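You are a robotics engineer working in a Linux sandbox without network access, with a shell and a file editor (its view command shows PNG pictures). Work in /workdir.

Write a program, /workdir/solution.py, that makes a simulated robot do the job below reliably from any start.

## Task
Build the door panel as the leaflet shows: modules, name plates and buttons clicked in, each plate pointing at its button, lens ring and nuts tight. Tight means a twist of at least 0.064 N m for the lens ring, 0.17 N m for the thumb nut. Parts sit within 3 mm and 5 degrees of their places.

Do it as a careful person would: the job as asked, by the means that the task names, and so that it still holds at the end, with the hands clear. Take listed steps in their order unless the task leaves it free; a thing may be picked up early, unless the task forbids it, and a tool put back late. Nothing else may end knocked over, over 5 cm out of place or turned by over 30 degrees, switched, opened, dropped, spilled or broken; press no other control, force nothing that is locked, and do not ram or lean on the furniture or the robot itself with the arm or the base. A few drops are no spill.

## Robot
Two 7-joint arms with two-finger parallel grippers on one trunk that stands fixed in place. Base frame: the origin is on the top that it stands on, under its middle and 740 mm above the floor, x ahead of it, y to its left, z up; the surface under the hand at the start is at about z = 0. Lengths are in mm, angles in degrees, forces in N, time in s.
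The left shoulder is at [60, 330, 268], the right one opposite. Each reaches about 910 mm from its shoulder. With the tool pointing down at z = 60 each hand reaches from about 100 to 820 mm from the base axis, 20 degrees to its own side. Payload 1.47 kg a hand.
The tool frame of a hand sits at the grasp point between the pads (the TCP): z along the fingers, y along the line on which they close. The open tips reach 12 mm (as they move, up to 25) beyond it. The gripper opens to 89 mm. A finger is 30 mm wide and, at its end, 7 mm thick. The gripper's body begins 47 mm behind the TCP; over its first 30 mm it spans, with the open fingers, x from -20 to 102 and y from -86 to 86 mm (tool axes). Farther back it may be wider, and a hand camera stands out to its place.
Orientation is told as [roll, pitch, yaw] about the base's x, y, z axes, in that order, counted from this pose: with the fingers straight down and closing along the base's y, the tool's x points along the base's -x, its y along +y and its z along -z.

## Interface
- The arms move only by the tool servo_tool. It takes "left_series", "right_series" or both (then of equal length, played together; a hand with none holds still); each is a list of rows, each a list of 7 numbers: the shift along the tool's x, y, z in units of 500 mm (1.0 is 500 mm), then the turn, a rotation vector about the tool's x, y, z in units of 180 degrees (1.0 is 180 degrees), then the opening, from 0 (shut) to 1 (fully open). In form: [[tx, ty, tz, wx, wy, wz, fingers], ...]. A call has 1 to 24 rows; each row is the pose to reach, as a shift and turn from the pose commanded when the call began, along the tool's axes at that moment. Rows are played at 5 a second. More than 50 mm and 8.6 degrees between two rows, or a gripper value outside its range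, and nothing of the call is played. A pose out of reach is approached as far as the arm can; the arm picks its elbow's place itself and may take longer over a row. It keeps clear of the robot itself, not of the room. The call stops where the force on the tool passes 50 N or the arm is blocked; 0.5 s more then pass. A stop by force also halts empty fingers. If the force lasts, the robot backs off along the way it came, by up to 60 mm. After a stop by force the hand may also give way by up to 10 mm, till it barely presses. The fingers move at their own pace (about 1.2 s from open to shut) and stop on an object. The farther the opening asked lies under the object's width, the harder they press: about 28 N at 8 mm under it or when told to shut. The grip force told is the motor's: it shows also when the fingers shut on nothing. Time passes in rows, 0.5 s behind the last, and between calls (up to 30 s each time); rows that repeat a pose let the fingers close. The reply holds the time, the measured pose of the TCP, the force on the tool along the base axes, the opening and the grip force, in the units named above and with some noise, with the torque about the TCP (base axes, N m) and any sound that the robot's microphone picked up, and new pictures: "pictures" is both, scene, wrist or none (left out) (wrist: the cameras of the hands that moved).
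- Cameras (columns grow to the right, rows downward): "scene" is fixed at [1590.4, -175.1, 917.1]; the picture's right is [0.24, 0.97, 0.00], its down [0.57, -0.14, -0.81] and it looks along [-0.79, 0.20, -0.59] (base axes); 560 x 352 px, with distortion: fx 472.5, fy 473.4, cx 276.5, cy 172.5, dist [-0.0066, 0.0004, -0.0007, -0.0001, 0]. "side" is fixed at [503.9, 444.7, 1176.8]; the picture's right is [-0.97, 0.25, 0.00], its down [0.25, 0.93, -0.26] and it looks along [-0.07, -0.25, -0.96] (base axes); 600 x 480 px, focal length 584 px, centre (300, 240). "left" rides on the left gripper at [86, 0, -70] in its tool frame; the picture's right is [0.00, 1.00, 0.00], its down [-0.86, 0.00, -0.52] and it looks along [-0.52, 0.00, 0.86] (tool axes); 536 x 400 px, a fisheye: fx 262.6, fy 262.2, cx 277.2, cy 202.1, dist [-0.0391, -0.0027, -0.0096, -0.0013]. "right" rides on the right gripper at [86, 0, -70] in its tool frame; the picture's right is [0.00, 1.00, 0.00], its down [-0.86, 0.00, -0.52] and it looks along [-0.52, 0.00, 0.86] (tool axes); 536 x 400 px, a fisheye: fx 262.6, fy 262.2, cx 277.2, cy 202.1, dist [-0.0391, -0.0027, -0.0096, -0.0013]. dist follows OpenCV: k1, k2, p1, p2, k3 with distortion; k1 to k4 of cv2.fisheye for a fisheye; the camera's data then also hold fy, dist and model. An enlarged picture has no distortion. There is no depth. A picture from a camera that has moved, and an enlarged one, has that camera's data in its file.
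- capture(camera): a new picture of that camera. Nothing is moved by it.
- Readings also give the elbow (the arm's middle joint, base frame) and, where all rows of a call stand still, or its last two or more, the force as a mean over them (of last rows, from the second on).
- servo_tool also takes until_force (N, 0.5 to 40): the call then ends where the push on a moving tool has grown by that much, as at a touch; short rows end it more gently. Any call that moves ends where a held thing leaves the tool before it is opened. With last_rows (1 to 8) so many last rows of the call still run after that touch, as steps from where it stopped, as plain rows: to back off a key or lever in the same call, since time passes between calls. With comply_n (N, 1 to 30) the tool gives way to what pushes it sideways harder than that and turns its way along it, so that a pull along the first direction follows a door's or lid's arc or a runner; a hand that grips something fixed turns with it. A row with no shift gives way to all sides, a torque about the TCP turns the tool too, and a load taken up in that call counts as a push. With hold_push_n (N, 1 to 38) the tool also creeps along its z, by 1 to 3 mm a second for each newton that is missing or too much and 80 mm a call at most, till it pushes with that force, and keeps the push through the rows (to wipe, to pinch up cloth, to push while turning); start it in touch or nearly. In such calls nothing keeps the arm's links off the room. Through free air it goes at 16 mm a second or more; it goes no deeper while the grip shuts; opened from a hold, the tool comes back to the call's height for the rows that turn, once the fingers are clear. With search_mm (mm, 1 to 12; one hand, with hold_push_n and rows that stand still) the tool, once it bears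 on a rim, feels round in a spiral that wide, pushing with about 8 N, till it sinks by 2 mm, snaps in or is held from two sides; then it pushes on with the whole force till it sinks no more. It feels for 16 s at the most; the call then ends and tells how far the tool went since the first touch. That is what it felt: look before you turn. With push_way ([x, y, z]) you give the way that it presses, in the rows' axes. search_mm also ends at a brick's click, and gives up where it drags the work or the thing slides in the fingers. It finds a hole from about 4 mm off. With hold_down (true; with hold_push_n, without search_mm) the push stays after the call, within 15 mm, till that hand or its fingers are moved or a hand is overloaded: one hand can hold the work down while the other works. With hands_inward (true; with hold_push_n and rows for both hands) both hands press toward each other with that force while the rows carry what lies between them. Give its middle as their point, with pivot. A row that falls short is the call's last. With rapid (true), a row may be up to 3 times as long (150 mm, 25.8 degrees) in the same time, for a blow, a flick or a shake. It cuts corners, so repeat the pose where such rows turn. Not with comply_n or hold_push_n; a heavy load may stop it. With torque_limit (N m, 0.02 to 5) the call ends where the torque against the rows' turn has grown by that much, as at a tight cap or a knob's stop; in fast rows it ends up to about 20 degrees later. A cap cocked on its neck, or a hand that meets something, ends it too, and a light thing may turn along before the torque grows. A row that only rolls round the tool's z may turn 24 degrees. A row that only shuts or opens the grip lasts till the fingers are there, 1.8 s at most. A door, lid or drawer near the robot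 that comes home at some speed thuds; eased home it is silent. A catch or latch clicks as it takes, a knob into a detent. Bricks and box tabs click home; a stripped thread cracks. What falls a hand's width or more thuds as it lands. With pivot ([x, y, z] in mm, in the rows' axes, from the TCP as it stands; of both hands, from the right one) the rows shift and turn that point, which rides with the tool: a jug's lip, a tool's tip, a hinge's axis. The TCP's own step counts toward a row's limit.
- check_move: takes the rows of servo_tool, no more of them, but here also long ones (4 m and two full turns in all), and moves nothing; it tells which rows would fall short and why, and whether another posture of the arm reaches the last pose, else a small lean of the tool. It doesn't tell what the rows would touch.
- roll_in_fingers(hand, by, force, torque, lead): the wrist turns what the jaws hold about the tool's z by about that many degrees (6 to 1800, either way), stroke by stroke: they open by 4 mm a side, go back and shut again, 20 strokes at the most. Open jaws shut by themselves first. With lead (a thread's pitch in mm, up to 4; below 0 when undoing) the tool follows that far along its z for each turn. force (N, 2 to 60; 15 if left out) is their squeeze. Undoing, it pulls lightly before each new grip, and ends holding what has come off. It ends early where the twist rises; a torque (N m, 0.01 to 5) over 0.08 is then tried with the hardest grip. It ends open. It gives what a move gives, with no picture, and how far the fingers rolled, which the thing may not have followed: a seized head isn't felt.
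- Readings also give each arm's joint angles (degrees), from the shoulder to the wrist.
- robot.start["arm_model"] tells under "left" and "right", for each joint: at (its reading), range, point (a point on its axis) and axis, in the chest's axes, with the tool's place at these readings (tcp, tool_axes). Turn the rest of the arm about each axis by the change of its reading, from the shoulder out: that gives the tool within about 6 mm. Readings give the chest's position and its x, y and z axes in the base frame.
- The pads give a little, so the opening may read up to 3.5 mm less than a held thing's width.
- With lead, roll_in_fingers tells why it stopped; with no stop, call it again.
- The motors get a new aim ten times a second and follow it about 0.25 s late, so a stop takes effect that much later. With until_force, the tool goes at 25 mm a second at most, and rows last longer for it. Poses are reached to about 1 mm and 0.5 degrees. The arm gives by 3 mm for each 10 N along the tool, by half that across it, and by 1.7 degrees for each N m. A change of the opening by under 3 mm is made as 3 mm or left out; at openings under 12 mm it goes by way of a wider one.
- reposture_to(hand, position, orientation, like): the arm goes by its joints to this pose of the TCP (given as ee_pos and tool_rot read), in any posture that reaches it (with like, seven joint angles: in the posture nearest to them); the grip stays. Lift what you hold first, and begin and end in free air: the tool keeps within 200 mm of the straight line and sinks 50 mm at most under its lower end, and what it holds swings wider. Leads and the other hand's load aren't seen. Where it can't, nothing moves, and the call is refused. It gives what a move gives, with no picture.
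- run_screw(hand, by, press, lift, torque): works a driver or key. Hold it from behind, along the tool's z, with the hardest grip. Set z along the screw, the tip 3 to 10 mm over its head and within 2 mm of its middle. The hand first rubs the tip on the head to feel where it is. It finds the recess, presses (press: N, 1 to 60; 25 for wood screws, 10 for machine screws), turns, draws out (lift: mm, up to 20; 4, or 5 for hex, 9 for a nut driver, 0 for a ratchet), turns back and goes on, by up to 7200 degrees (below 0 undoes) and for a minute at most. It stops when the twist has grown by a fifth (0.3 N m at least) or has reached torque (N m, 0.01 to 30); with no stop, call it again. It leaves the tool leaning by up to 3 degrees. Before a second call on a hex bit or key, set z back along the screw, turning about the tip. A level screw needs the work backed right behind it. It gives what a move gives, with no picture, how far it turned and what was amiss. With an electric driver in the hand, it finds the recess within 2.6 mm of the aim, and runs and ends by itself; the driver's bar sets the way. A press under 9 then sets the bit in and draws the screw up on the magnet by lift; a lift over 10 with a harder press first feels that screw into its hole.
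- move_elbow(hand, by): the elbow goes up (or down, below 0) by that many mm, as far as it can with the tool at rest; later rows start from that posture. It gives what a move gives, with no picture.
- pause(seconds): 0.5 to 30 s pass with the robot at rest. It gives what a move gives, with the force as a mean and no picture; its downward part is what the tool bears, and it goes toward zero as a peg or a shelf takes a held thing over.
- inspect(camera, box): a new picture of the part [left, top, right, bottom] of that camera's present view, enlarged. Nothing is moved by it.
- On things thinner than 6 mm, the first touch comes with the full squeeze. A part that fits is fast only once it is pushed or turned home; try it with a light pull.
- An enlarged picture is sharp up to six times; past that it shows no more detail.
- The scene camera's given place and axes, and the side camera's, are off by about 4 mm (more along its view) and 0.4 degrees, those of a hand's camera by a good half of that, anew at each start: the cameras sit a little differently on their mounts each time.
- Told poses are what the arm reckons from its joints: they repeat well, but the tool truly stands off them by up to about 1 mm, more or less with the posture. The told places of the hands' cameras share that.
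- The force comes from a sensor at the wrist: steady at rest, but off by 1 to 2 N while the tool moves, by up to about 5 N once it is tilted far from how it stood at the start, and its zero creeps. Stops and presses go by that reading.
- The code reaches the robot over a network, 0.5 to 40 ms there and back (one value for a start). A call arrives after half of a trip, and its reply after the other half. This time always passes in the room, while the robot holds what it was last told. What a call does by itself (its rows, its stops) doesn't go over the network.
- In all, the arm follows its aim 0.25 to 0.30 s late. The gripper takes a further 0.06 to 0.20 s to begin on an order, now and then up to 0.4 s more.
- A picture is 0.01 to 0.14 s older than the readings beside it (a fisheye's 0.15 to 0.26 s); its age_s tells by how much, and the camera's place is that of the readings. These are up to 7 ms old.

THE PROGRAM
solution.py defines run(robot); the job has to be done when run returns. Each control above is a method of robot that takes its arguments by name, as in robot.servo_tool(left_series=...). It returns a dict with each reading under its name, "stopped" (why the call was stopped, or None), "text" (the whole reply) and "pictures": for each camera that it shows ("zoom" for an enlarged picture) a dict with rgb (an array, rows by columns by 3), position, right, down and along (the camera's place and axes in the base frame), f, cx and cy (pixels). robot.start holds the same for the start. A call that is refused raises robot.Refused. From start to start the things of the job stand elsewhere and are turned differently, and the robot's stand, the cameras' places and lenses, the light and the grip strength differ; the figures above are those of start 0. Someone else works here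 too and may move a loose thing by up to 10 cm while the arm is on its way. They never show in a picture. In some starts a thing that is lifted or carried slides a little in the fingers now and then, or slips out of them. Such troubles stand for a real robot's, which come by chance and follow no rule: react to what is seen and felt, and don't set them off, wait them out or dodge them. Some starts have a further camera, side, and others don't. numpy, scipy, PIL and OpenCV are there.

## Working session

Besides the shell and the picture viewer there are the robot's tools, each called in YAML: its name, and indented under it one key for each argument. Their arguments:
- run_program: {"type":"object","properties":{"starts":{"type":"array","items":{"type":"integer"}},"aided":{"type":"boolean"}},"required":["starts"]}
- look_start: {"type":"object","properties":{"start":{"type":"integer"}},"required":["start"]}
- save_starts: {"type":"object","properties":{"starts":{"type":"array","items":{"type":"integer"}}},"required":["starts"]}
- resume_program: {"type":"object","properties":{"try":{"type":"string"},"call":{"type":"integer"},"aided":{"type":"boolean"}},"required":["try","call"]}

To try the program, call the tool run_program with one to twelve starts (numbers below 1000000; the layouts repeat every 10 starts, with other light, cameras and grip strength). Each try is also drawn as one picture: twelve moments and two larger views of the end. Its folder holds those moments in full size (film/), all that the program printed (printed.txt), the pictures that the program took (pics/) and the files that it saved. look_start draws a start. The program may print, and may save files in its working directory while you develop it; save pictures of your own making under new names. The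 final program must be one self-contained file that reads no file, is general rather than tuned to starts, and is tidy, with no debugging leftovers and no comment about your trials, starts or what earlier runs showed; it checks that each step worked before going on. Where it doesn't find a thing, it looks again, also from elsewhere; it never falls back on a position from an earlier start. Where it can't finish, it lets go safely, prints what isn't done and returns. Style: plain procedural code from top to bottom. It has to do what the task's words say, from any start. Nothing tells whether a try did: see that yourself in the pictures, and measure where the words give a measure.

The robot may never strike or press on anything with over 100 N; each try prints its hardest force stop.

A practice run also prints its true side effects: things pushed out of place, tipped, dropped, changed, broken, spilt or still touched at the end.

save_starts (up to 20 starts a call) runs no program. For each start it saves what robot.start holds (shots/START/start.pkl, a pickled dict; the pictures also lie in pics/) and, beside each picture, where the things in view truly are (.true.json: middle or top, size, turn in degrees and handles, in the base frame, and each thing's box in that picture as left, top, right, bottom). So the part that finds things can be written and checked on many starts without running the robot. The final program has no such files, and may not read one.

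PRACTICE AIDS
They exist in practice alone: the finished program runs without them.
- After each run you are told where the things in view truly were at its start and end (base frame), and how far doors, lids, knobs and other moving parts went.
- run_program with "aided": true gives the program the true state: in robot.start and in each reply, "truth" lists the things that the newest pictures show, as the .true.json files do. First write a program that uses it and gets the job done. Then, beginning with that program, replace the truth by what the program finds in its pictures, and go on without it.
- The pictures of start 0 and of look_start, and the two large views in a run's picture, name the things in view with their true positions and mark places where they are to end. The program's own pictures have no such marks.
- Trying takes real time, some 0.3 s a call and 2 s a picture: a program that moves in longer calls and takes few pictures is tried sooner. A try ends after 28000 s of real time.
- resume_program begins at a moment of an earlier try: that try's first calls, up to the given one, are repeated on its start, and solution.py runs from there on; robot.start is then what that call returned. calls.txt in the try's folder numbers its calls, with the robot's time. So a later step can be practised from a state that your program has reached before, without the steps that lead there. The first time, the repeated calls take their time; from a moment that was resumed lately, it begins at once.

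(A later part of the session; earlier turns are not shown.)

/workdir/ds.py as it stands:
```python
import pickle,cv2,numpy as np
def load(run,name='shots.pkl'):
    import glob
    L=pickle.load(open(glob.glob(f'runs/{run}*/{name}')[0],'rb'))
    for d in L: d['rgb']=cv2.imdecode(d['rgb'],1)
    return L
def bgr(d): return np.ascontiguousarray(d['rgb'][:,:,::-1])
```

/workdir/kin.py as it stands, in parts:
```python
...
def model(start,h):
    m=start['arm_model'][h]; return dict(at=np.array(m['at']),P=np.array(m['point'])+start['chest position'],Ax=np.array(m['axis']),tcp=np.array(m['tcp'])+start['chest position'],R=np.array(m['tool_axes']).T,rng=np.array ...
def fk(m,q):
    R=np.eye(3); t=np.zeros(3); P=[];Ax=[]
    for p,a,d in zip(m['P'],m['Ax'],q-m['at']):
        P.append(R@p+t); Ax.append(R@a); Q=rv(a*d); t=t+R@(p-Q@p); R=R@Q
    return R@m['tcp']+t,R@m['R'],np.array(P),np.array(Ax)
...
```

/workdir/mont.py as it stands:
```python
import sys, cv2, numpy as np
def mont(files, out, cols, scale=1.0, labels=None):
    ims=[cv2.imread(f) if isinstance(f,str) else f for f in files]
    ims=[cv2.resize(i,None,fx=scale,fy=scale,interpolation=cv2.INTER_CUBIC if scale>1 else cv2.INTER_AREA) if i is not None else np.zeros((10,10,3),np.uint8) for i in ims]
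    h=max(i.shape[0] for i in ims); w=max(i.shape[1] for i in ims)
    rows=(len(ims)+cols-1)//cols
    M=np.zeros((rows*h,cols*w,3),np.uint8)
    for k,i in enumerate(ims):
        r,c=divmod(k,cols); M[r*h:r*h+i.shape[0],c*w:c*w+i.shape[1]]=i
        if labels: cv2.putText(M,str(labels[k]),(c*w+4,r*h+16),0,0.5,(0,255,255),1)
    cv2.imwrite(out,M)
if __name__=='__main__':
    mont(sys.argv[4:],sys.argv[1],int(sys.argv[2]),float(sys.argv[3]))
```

View /workdir/v/a.png

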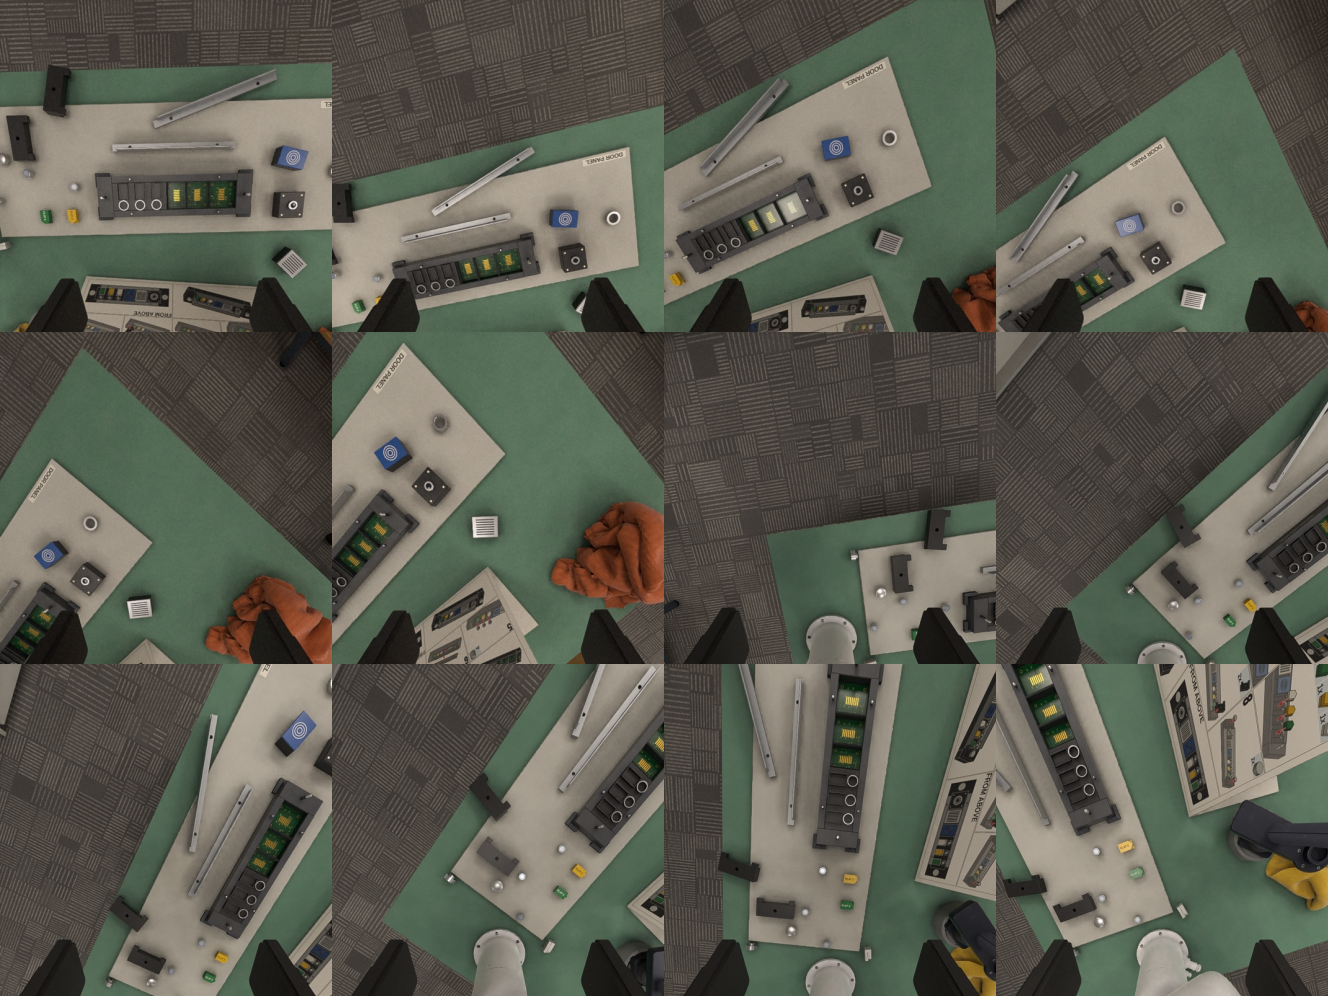

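View /workdir/v/b.png

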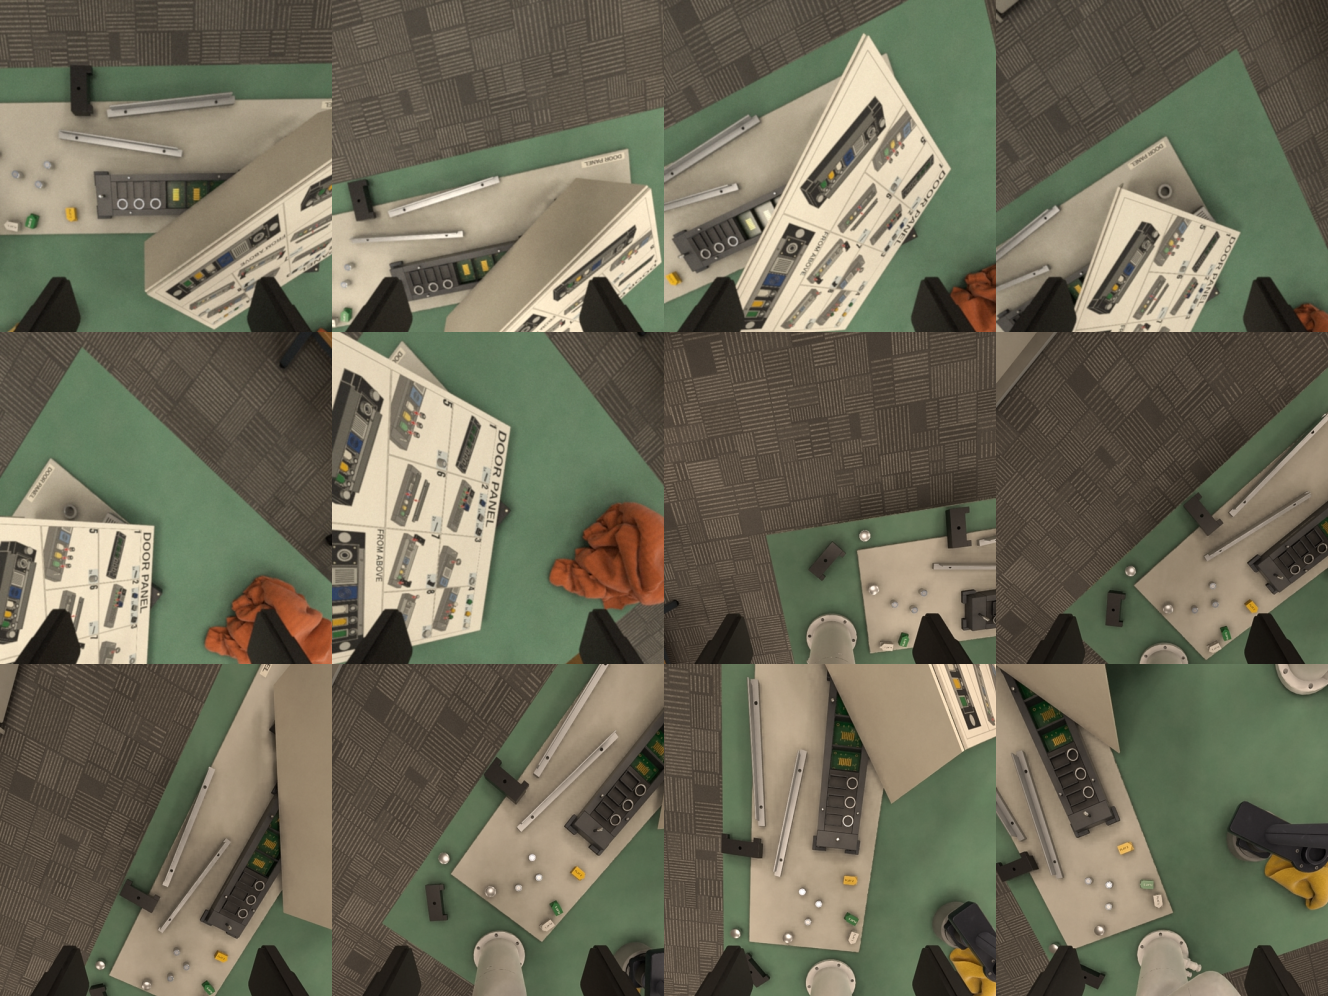

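View /workdir/v/c.png

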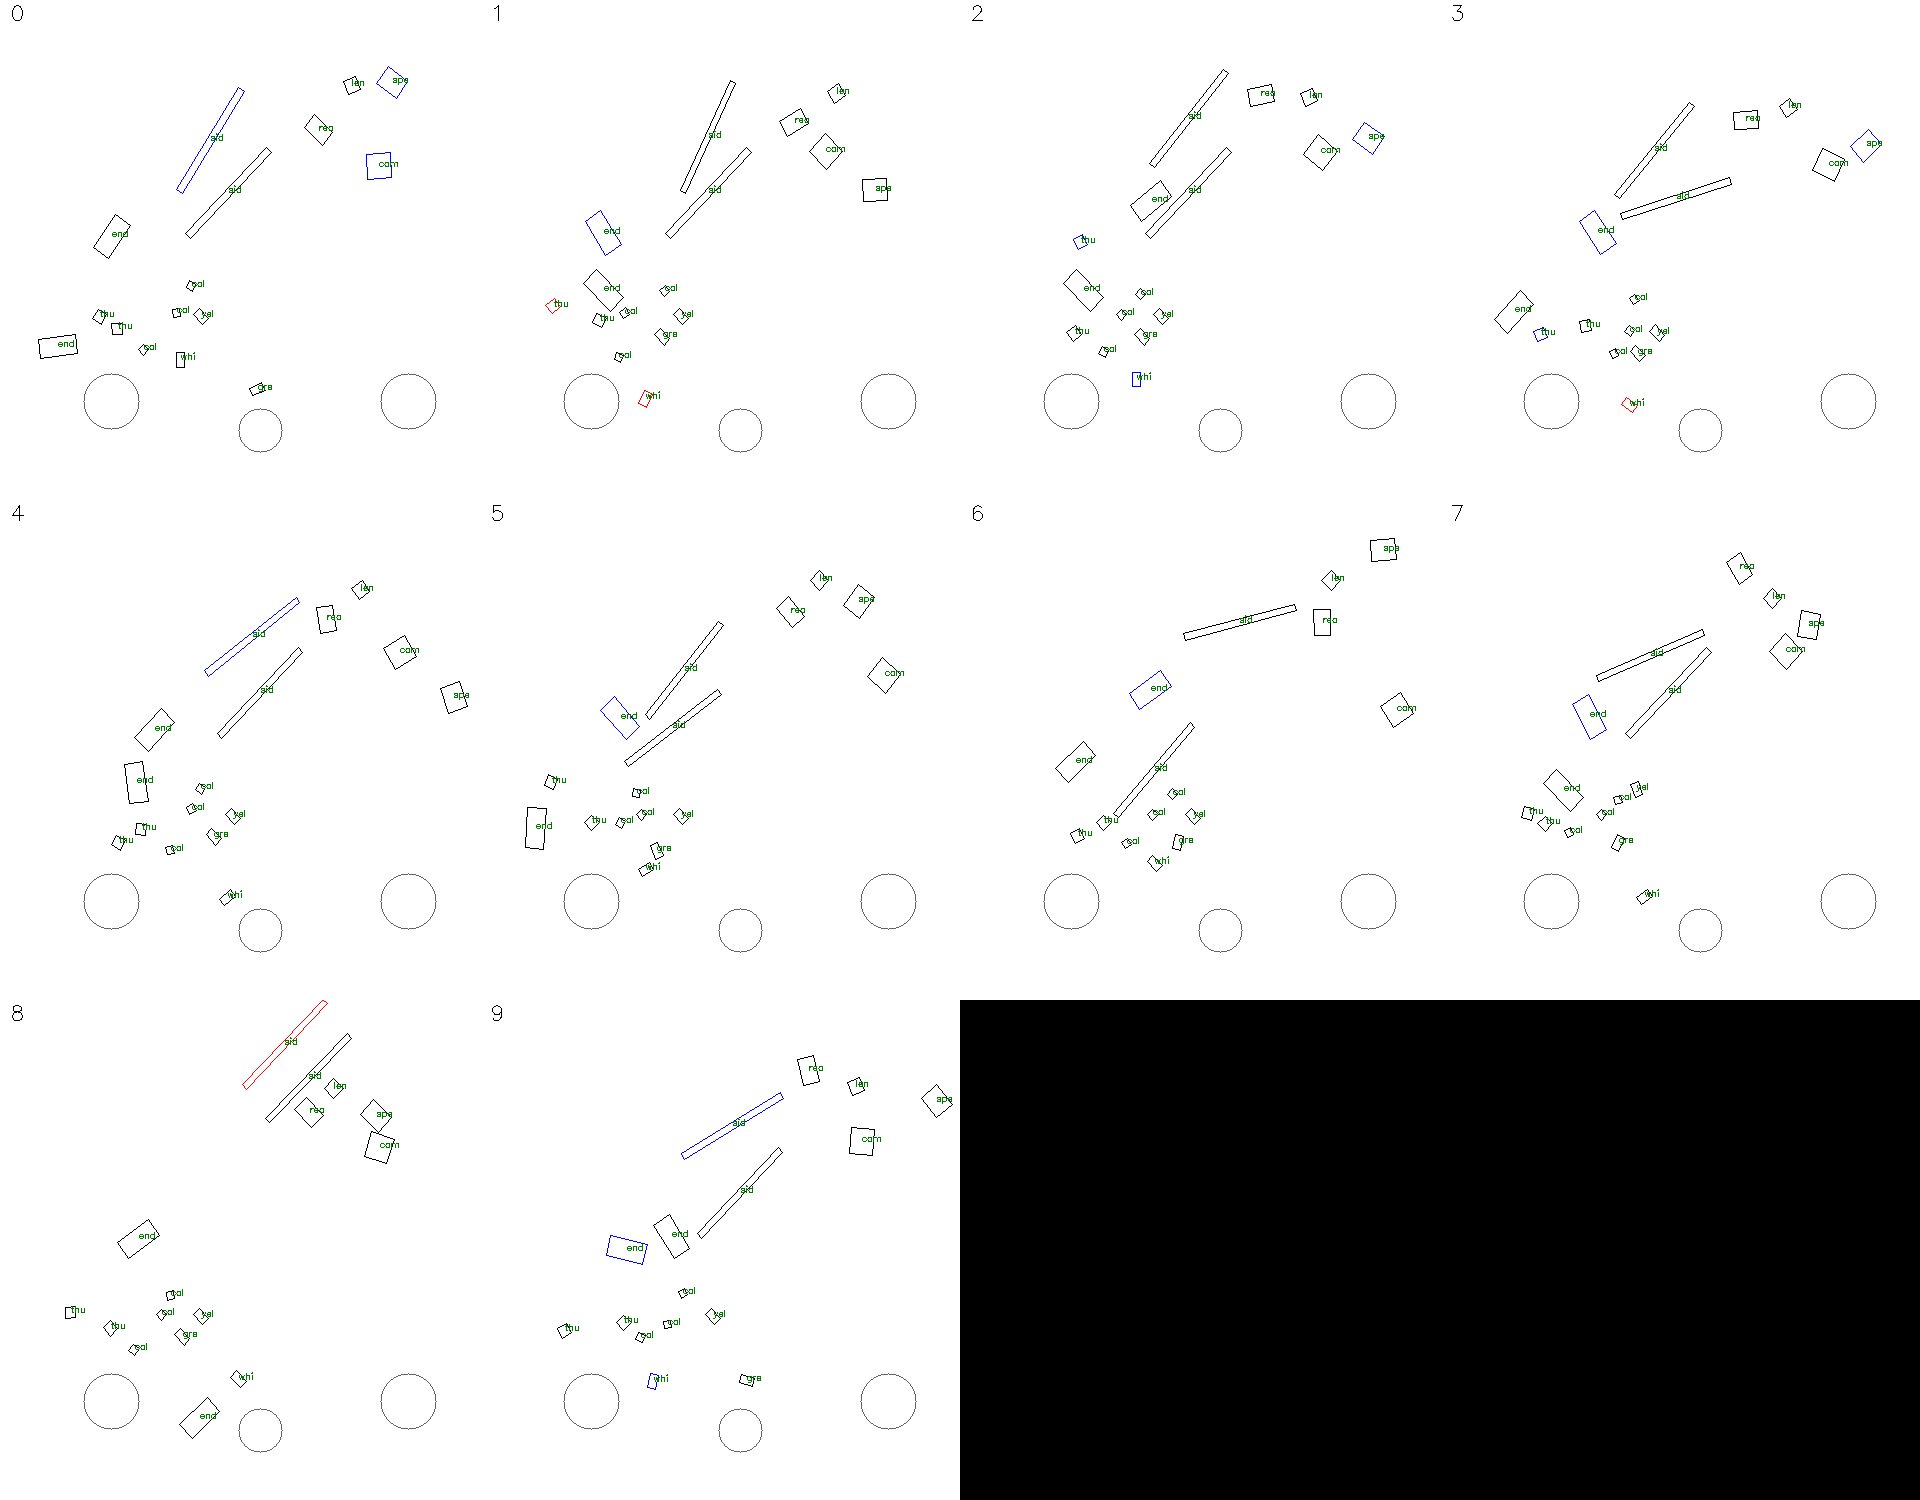

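```bash
cd /workdir && python3 -c "
import pickle,numpy as np
np.set_printoptions(precision=2,suppress=True)
d=pickle.load(open('shots/1/start.pkl','rb'))
for h in('left','right'):
    m=d['arm_model'][h]; print(h,m['at'],m['range'])
print(d['arm_model'].keys())
from kin import *
for h in('left','right'):
    x,R,P,A=fk(model(d,h),np.zeros(7)); print(x,R);print(np.c_[P,A])
for s in range(20):
    d=pickle.load(open(f'shots/{s}/start.pkl','rb')); print(s,d['left_joint angles'],d['right_joint angles'],d['left_ee_pos'],d['right_ee_pos'],d['chest position'], model(d,'right')['P'][1])
"; cat ortho.py; cat mk2.sh; cat runs/014_start1/calls.txt | tail -5; cat x/e11.py
```

```text
left [-47.63, -34.69, 26.26, 124.02, 14.59, 87.92, 153.92] [[-175.0, 175.0], [-116.0, 118.0], [-175.0, 175.0], [-3.0, 181.0], [-175.0, 175.0], [-95.0, 178.0], [-175.0, 175.0]]
right [33.13, 11.95, 9.72, 88.32, -2.1, 79.89, -136.9] [[-175.0, 175.0], [-116.0, 118.0], [-175.0, 175.0], [-3.0, 181.0], [-175.0, 175.0], [-95.0, 178.0], [-175.0, 175.0]]
dict_keys(['left', 'right'])
[ -41.13  330.22 1150.13] [[-1. -0. -0.]
 [ 0. -1.  0.]
 [-0.  0.  1.]]
[[  60.    330.1   267.8     0.      0.     -1.  ]
 [  60.    330.1   267.8     0.      1.      0.  ]
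 [  59.99  330.1   560.79    0.      0.     -1.  ]
 [ 112.44  330.08  560.83    0.      1.      0.  ]
 [  34.9   330.14  903.39    0.     -0.     -1.  ]
 [  34.9   330.14  903.39    0.      1.      0.  ]
 [ -41.12  330.15 1000.33    0.     -0.     -1.  ]]
[ -41.14 -329.94 1150.16] [[-1. -0. -0.]
 [ 0. -1. -0.]
 [-0. -0.  1.]]
[[  60.   -329.9   267.8     0.      0.      1.  ]
 [  60.   -329.9   267.8     0.      1.      0.  ]
 [  60.01 -329.86  560.85    0.      0.      1.  ]
 [ 112.48 -329.96  560.87    0.      1.      0.  ]
 [  34.96 -329.94  903.34   -0.     -0.      1.  ]
 [  34.96 -329.94  903.34    0.      1.      0.  ]
 [ -41.08 -329.93 1000.36   -0.     -0.      1.  ]]
0 [-97.1, -18.2, 32.5, 122.7, 10.2, 73.1, 111.0] [23.3, 14.3, 15.6, 85.8, -3.8, 80.4, -141.0] [260.1, 676.8, 286.3] [500.5, -4.5, 311.3] [0.1, -0.1, 267.8] [  60.1 -330.1  267.8]
1 [-47.6, -34.7, 26.3, 124.0, 14.6, 87.9, 153.9] [33.1, 12.0, 9.7, 88.3, -2.1, 79.9, -136.9] [377.3, 387.4, 351.1] [462.5, 27.1, 313.4] [0.0, 0.1, 267.8] [  60.  -329.9  267.8]
2 [-52.5, -24.4, 31.3, 125.3, 12.8, 76.3, 153.4] [31.9, 6.0, 6.2, 100.7, -0.6, 73.4, -141.8] [421.7, 425.6, 298.8] [462.3, -18.9, 282.8] [0.0, 0.0, 268.0] [  60. -330.  268.]
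3 [-51.9, -22.5, 30.5, 127.2, 11.7, 72.8, 153.1] [38.3, -11.0, 0.8, 118.8, 0.2, 72.3, -141.0] [424.1, 436.6, 280.2] [386.7, -63.6, 288.4] [-0.0, -0.0, 268.0] [  60. -330.  268.]
4 [77.1, -45.8, -45.2, 117.2, -30.8, 97.6, -142.5] [26.2, -3.8, 4.1, 116.8, 0.3, 67.0, -149.8] [401.5, 301.6, 362.2] [451.8, -99.7, 254.7] [-0.0, -0.0, 268.2] [  60.  -330.   268.2]
5 [-70.1, -20.4, 44.4, 125.2, 15.0, 70.3, 147.3] [28.7, 9.4, 12.1, 98.8, -2.0, 72.0, -138.7] [439.1, 466.6, 264.2] [462.4, 6.3, 269.8] [0.0, -0.1, 268.0] [  60.  -330.1  268. ]
6 [87.0, -59.0, -42.3, 123.0, -36.6, 104.6, -128.7] [43.1, -2.1, -10.8, 112.4, -0.4, 69.6, -147.7] [363.9, 285.5, 351.7] [455.4, -82.4, 269.5] [0.0, 0.1, 267.9] [  60.  -329.9  267.9]
7 [81.3, -61.5, -40.3, 126.9, -35.9, 104.4, -130.9] [36.9, -7.8, 4.1, 109.1, 0.6, 78.7, -139.1] [348.6, 304.3, 342.2] [389.8, -39.8, 328.0] [0.0, 0.0, 268.0] [  60. -330.  268.]
8 [33.0, -33.5, -16.6, 126.7, -9.1, 85.7, -160.4] [45.2, -14.2, -6.8, 115.9, -1.6, 78.2, -141.0] [370.5, 277.1, 343.9] [382.9, -82.6, 323.5] [0.1, -0.0, 267.9] [  60.1 -330.   267.9]
9 [90.6, -51.8, -71.3, 114.6, -48.2, 88.3, -148.8] [36.5, -8.9, 3.8, 109.1, 0.6, 79.8, -139.8] [501.7, 382.3, 257.5] [388.3, -47.6, 334.6] [-0.2, -0.1, 268.0] [  59.8 -330.1  268. ]
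10 [-48.5, -38.0, 36.5, 135.0, 21.9, 78.2, 156.9] [29.7, 3.7, 6.3, 106.9, -0.4, 69.5, -143.8] [388.5, 339.1, 277.2] [461.3, -40.8, 262.6] [0.1, -0.2, 267.8] [  60.1 -330.2  267.8]
11 [-51.5, -39.2, 29.0, 128.4, 18.0, 87.3, 151.0] [37.3, -7.0, 4.3, 108.6, 0.5, 78.4, -138.5] [366.8, 380.7, 334.2] [390.3, -33.6, 325.5] [-0.0, 0.1, 268.0] [  60.  -329.9  268. ]
12 [77.5, -42.9, -60.0, 117.4, -36.1, 88.0, -152.8] [30.0, 9.8, 11.3, 95.0, -2.0, 75.4, -138.3] [460.0, 364.4, 304.5] [462.5, 11.0, 290.0] [-0.0, -0.1, 268.0] [  60.  -330.1  268. ]
13 [-68.8, -17.6, 48.8, 117.8, 13.7, 74.5, 155.0] [35.6, -10.6, 3.6, 116.5, 0.6, 74.1, -141.0] [470.3, 427.3, 291.4] [387.3, -59.7, 299.4] [0.1, -0.1, 268.0] [  60.1 -330.1  268. ]
14 [46.4, -34.0, -25.1, 124.7, -13.8, 86.8, -154.0] [39.9, -11.0, -0.4, 111.9, -0.1, 79.0, -140.6] [378.1, 267.4, 346.4] [386.9, -61.6, 329.9] [0.1, -0.1, 268.0] [  60.1 -330.1  268. ]
15 [-59.4, -27.0, 21.5, 118.4, 9.6, 87.0, 139.4] [33.4, 11.3, 9.0, 89.7, -1.8, 79.1, -137.5] [359.9, 507.9, 362.6] [462.2, 23.6, 309.7] [-0.1, -0.1, 267.8] [  59.9 -330.1  267.8]
16 [41.2, -28.9, -29.0, 134.0, -14.3, 72.4, -160.4] [44.8, -5.4, -14.8, 117.7, -1.5, 67.5, -149.4] [407.0, 290.9, 267.7] [449.6, -109.8, 258.4] [-0.2, 0.1, 268.0] [  59.8 -329.9  268. ]
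17 [-66.4, -20.9, 39.0, 125.2, 13.6, 71.8, 146.4] [24.1, 13.2, 13.9, 82.0, -3.1, 85.2, -142.1] [427.1, 476.6, 274.1] [497.9, -13.5, 342.8] [0.2, 0.1, 268.0] [  60.2 -329.9  268. ]
18 [34.4, -36.2, -18.4, 127.0, -10.8, 87.9, -159.9] [37.8, -6.5, 4.1, 113.0, 0.5, 73.5, -138.2] [360.7, 290.3, 350.0] [390.4, -30.6, 295.1] [0.0, -0.0, 268.0] [  60. -330.  268.]
19 [45.5, -29.1, -23.6, 123.8, -11.3, 83.3, -154.0] [45.4, -14.9, -7.3, 118.0, -2.0, 76.8, -141.2] [393.4, 244.0, 336.6] [382.1, -87.2, 315.1] [-0.1, -0.1, 267.9] [  59.9 -330.1  267.9]
from ba0 import *
from mont import mont
cal=np.load('cal7.npy'); V=[corrected(d,cal) for d in L]
def ortho(d,O,ex,ey,xr,yr,s=5,grid=10):
    xs=np.arange(xr[0],xr[1],1/s); ys=np.arange(yr[1],yr[0],-1/s); X,Y=np.meshgrid(xs,ys)
    uv=project(d,O+X.reshape(-1,1)*ex+Y.reshape(-1,1)*ey).reshape(*X.shape,2).astype(np.float32)
    im=cv2.remap(bgr(d),uv[...,0],uv[...,1],cv2.INTER_LINEAR)
    im=(255*(im/255.)**0.65).astype(np.uint8)
    for x in range(int(np.ceil(xr[0]/grid))*grid,xr[1],grid):
        cv2.putText(im,str(x),(int((x-xr[0])*s)+1,10),0,0.33,(0,255,255))
        for y in range(int(np.ceil(yr[0]/grid))*grid,yr[1],grid):
            cv2.drawMarker(im,(int(round((x-xr[0])*s)),int(round((yr[1]-y)*s))),(0,0,255),cv2.MARKER_CROSS,5)
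    for y in range(int(np.ceil(yr[0]/grid))*grid,yr[1],grid): cv2.putText(im,str(y),(0,int((yr[1]-y)*s)-2),0,0.33,(0,255,255))
    return im
Rc=rv([0,0,cal[9]]); C=cal[6:9]
if __name__=='__main__':
    ims=[ortho(V[i],C+A(0,0,z),Rc[:,0],Rc[:,1],(x-50,x+50),(-48,48),6) for i,x,z in((16,-115,37.5),(17,-40,37.5),(18,40,43.7),(1,-40,35),(9,-40,35),(19,115,43.7))]
    mont(ims,'v/a.png',3)
#!/bin/bash
cat src/a_base.py src/b_models.py src/c_fit.py x/m0.py x/$1.py > solution.py
385 546.8 s servo_tool
386 548.0 s servo_tool
387 549.2 s servo_tool
388 550.4 s servo_tool
389 551.3 s servo_tool

def twist(h, step, n, **o):
    return play(h, [tool(h) @ spin(step * j) for j in range(1, n + 1)], **o)

def run(robot):
    init(robot); h = "left"
    grip(h, 31)
    p = vec(322.2, 102.2, 91.5)
    G = upright(p, azimuth(h, p) + 160)
    for name, G, gap, limit in (("nut", G, 31, 0.08), ("ring", upright(vec(495.6, -71.2, 79.5), azimuth(h, (496, -72)) + 100), 38, 0.05)):
        if name == "ring":
            goto(h, lifted(tool(h), 60)); goto(h, lifted(G, 60), gap=gap)
        settle(h, G); st(h, name)
        grip(h, 10); st(h, "shut")
        if name == "ring":
            twist(h, -6, 10); st(h, "undone")
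        for k in range(5):
            r = twist(h, 13, 24, torque_limit=limit) if name == "nut" else twist(h, 6, 20, torque_limit=limit); st(h, "turn")
            if r["stopped"]: break
            grip(h, gap); twist(h, -24, 13); settle(h, G); grip(h, 10); st(h, "regrip")
        for k in range(14):
            r = play(h, [tool(h) @ spin(4)] * 3); st(h, "step")
            if "crack" in r["text"] or STATE[h + "_joint angles"][6] < -170: break
        grip(h, gap); st(h, "open")
```

```bash
cd /workdir && cat > t6.py <<'E'
from ds import *
from mont import mont
import glob
L=load('009_start21')
def crop(d,c,r,s=4):
    im=(255*(bgr(d)/255.)**.6).astype(np.uint8); return cv2.resize(cv2.getRectSubPix(im,(2*r,2*r),c),None,fx=s,fy=s,interpolation=cv2.INTER_CUBIC)
a=cv2.imread('shots/1/pics/000_scene.png'); b=cv2.imread('shots/1/pics/000_side.png'); c=cv2.imread('shots/8/pics/000_scene.png'); e=cv2.imread('shots/8/pics/000_side.png')
print(glob.glob('shots/8/pics/*'))
f=lambda i,s: cv2.resize((255*(i/255.)**.7).astype(np.uint8),None,fx=s,fy=s,interpolation=cv2.INTER_CUBIC)
mont([f(a[:260,20:420],2.2),f(b,1.3),f(c[:300,20:420],2.2),f(e,1.3) if e is not None else f(a,1)],'v/a.png',2)
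E
python3 t6.py
```

```text
['shots/8/pics/000_scene.png', 'shots/8/pics/000_left.json', 'shots/8/pics/000_left.png', 'shots/8/pics/000_side.true.json', 'shots/8/pics/000_scene.json', 'shots/8/pics/000_scene.true.json', 'shots/8/pics/000_right.true.json', 'shots/8/pics/000_right.png', 'shots/8/pics/000_left.true.json', 'shots/8/pics/000_side.json', 'shots/8/pics/000_right.json', 'shots/8/pics/000_side.png']
```

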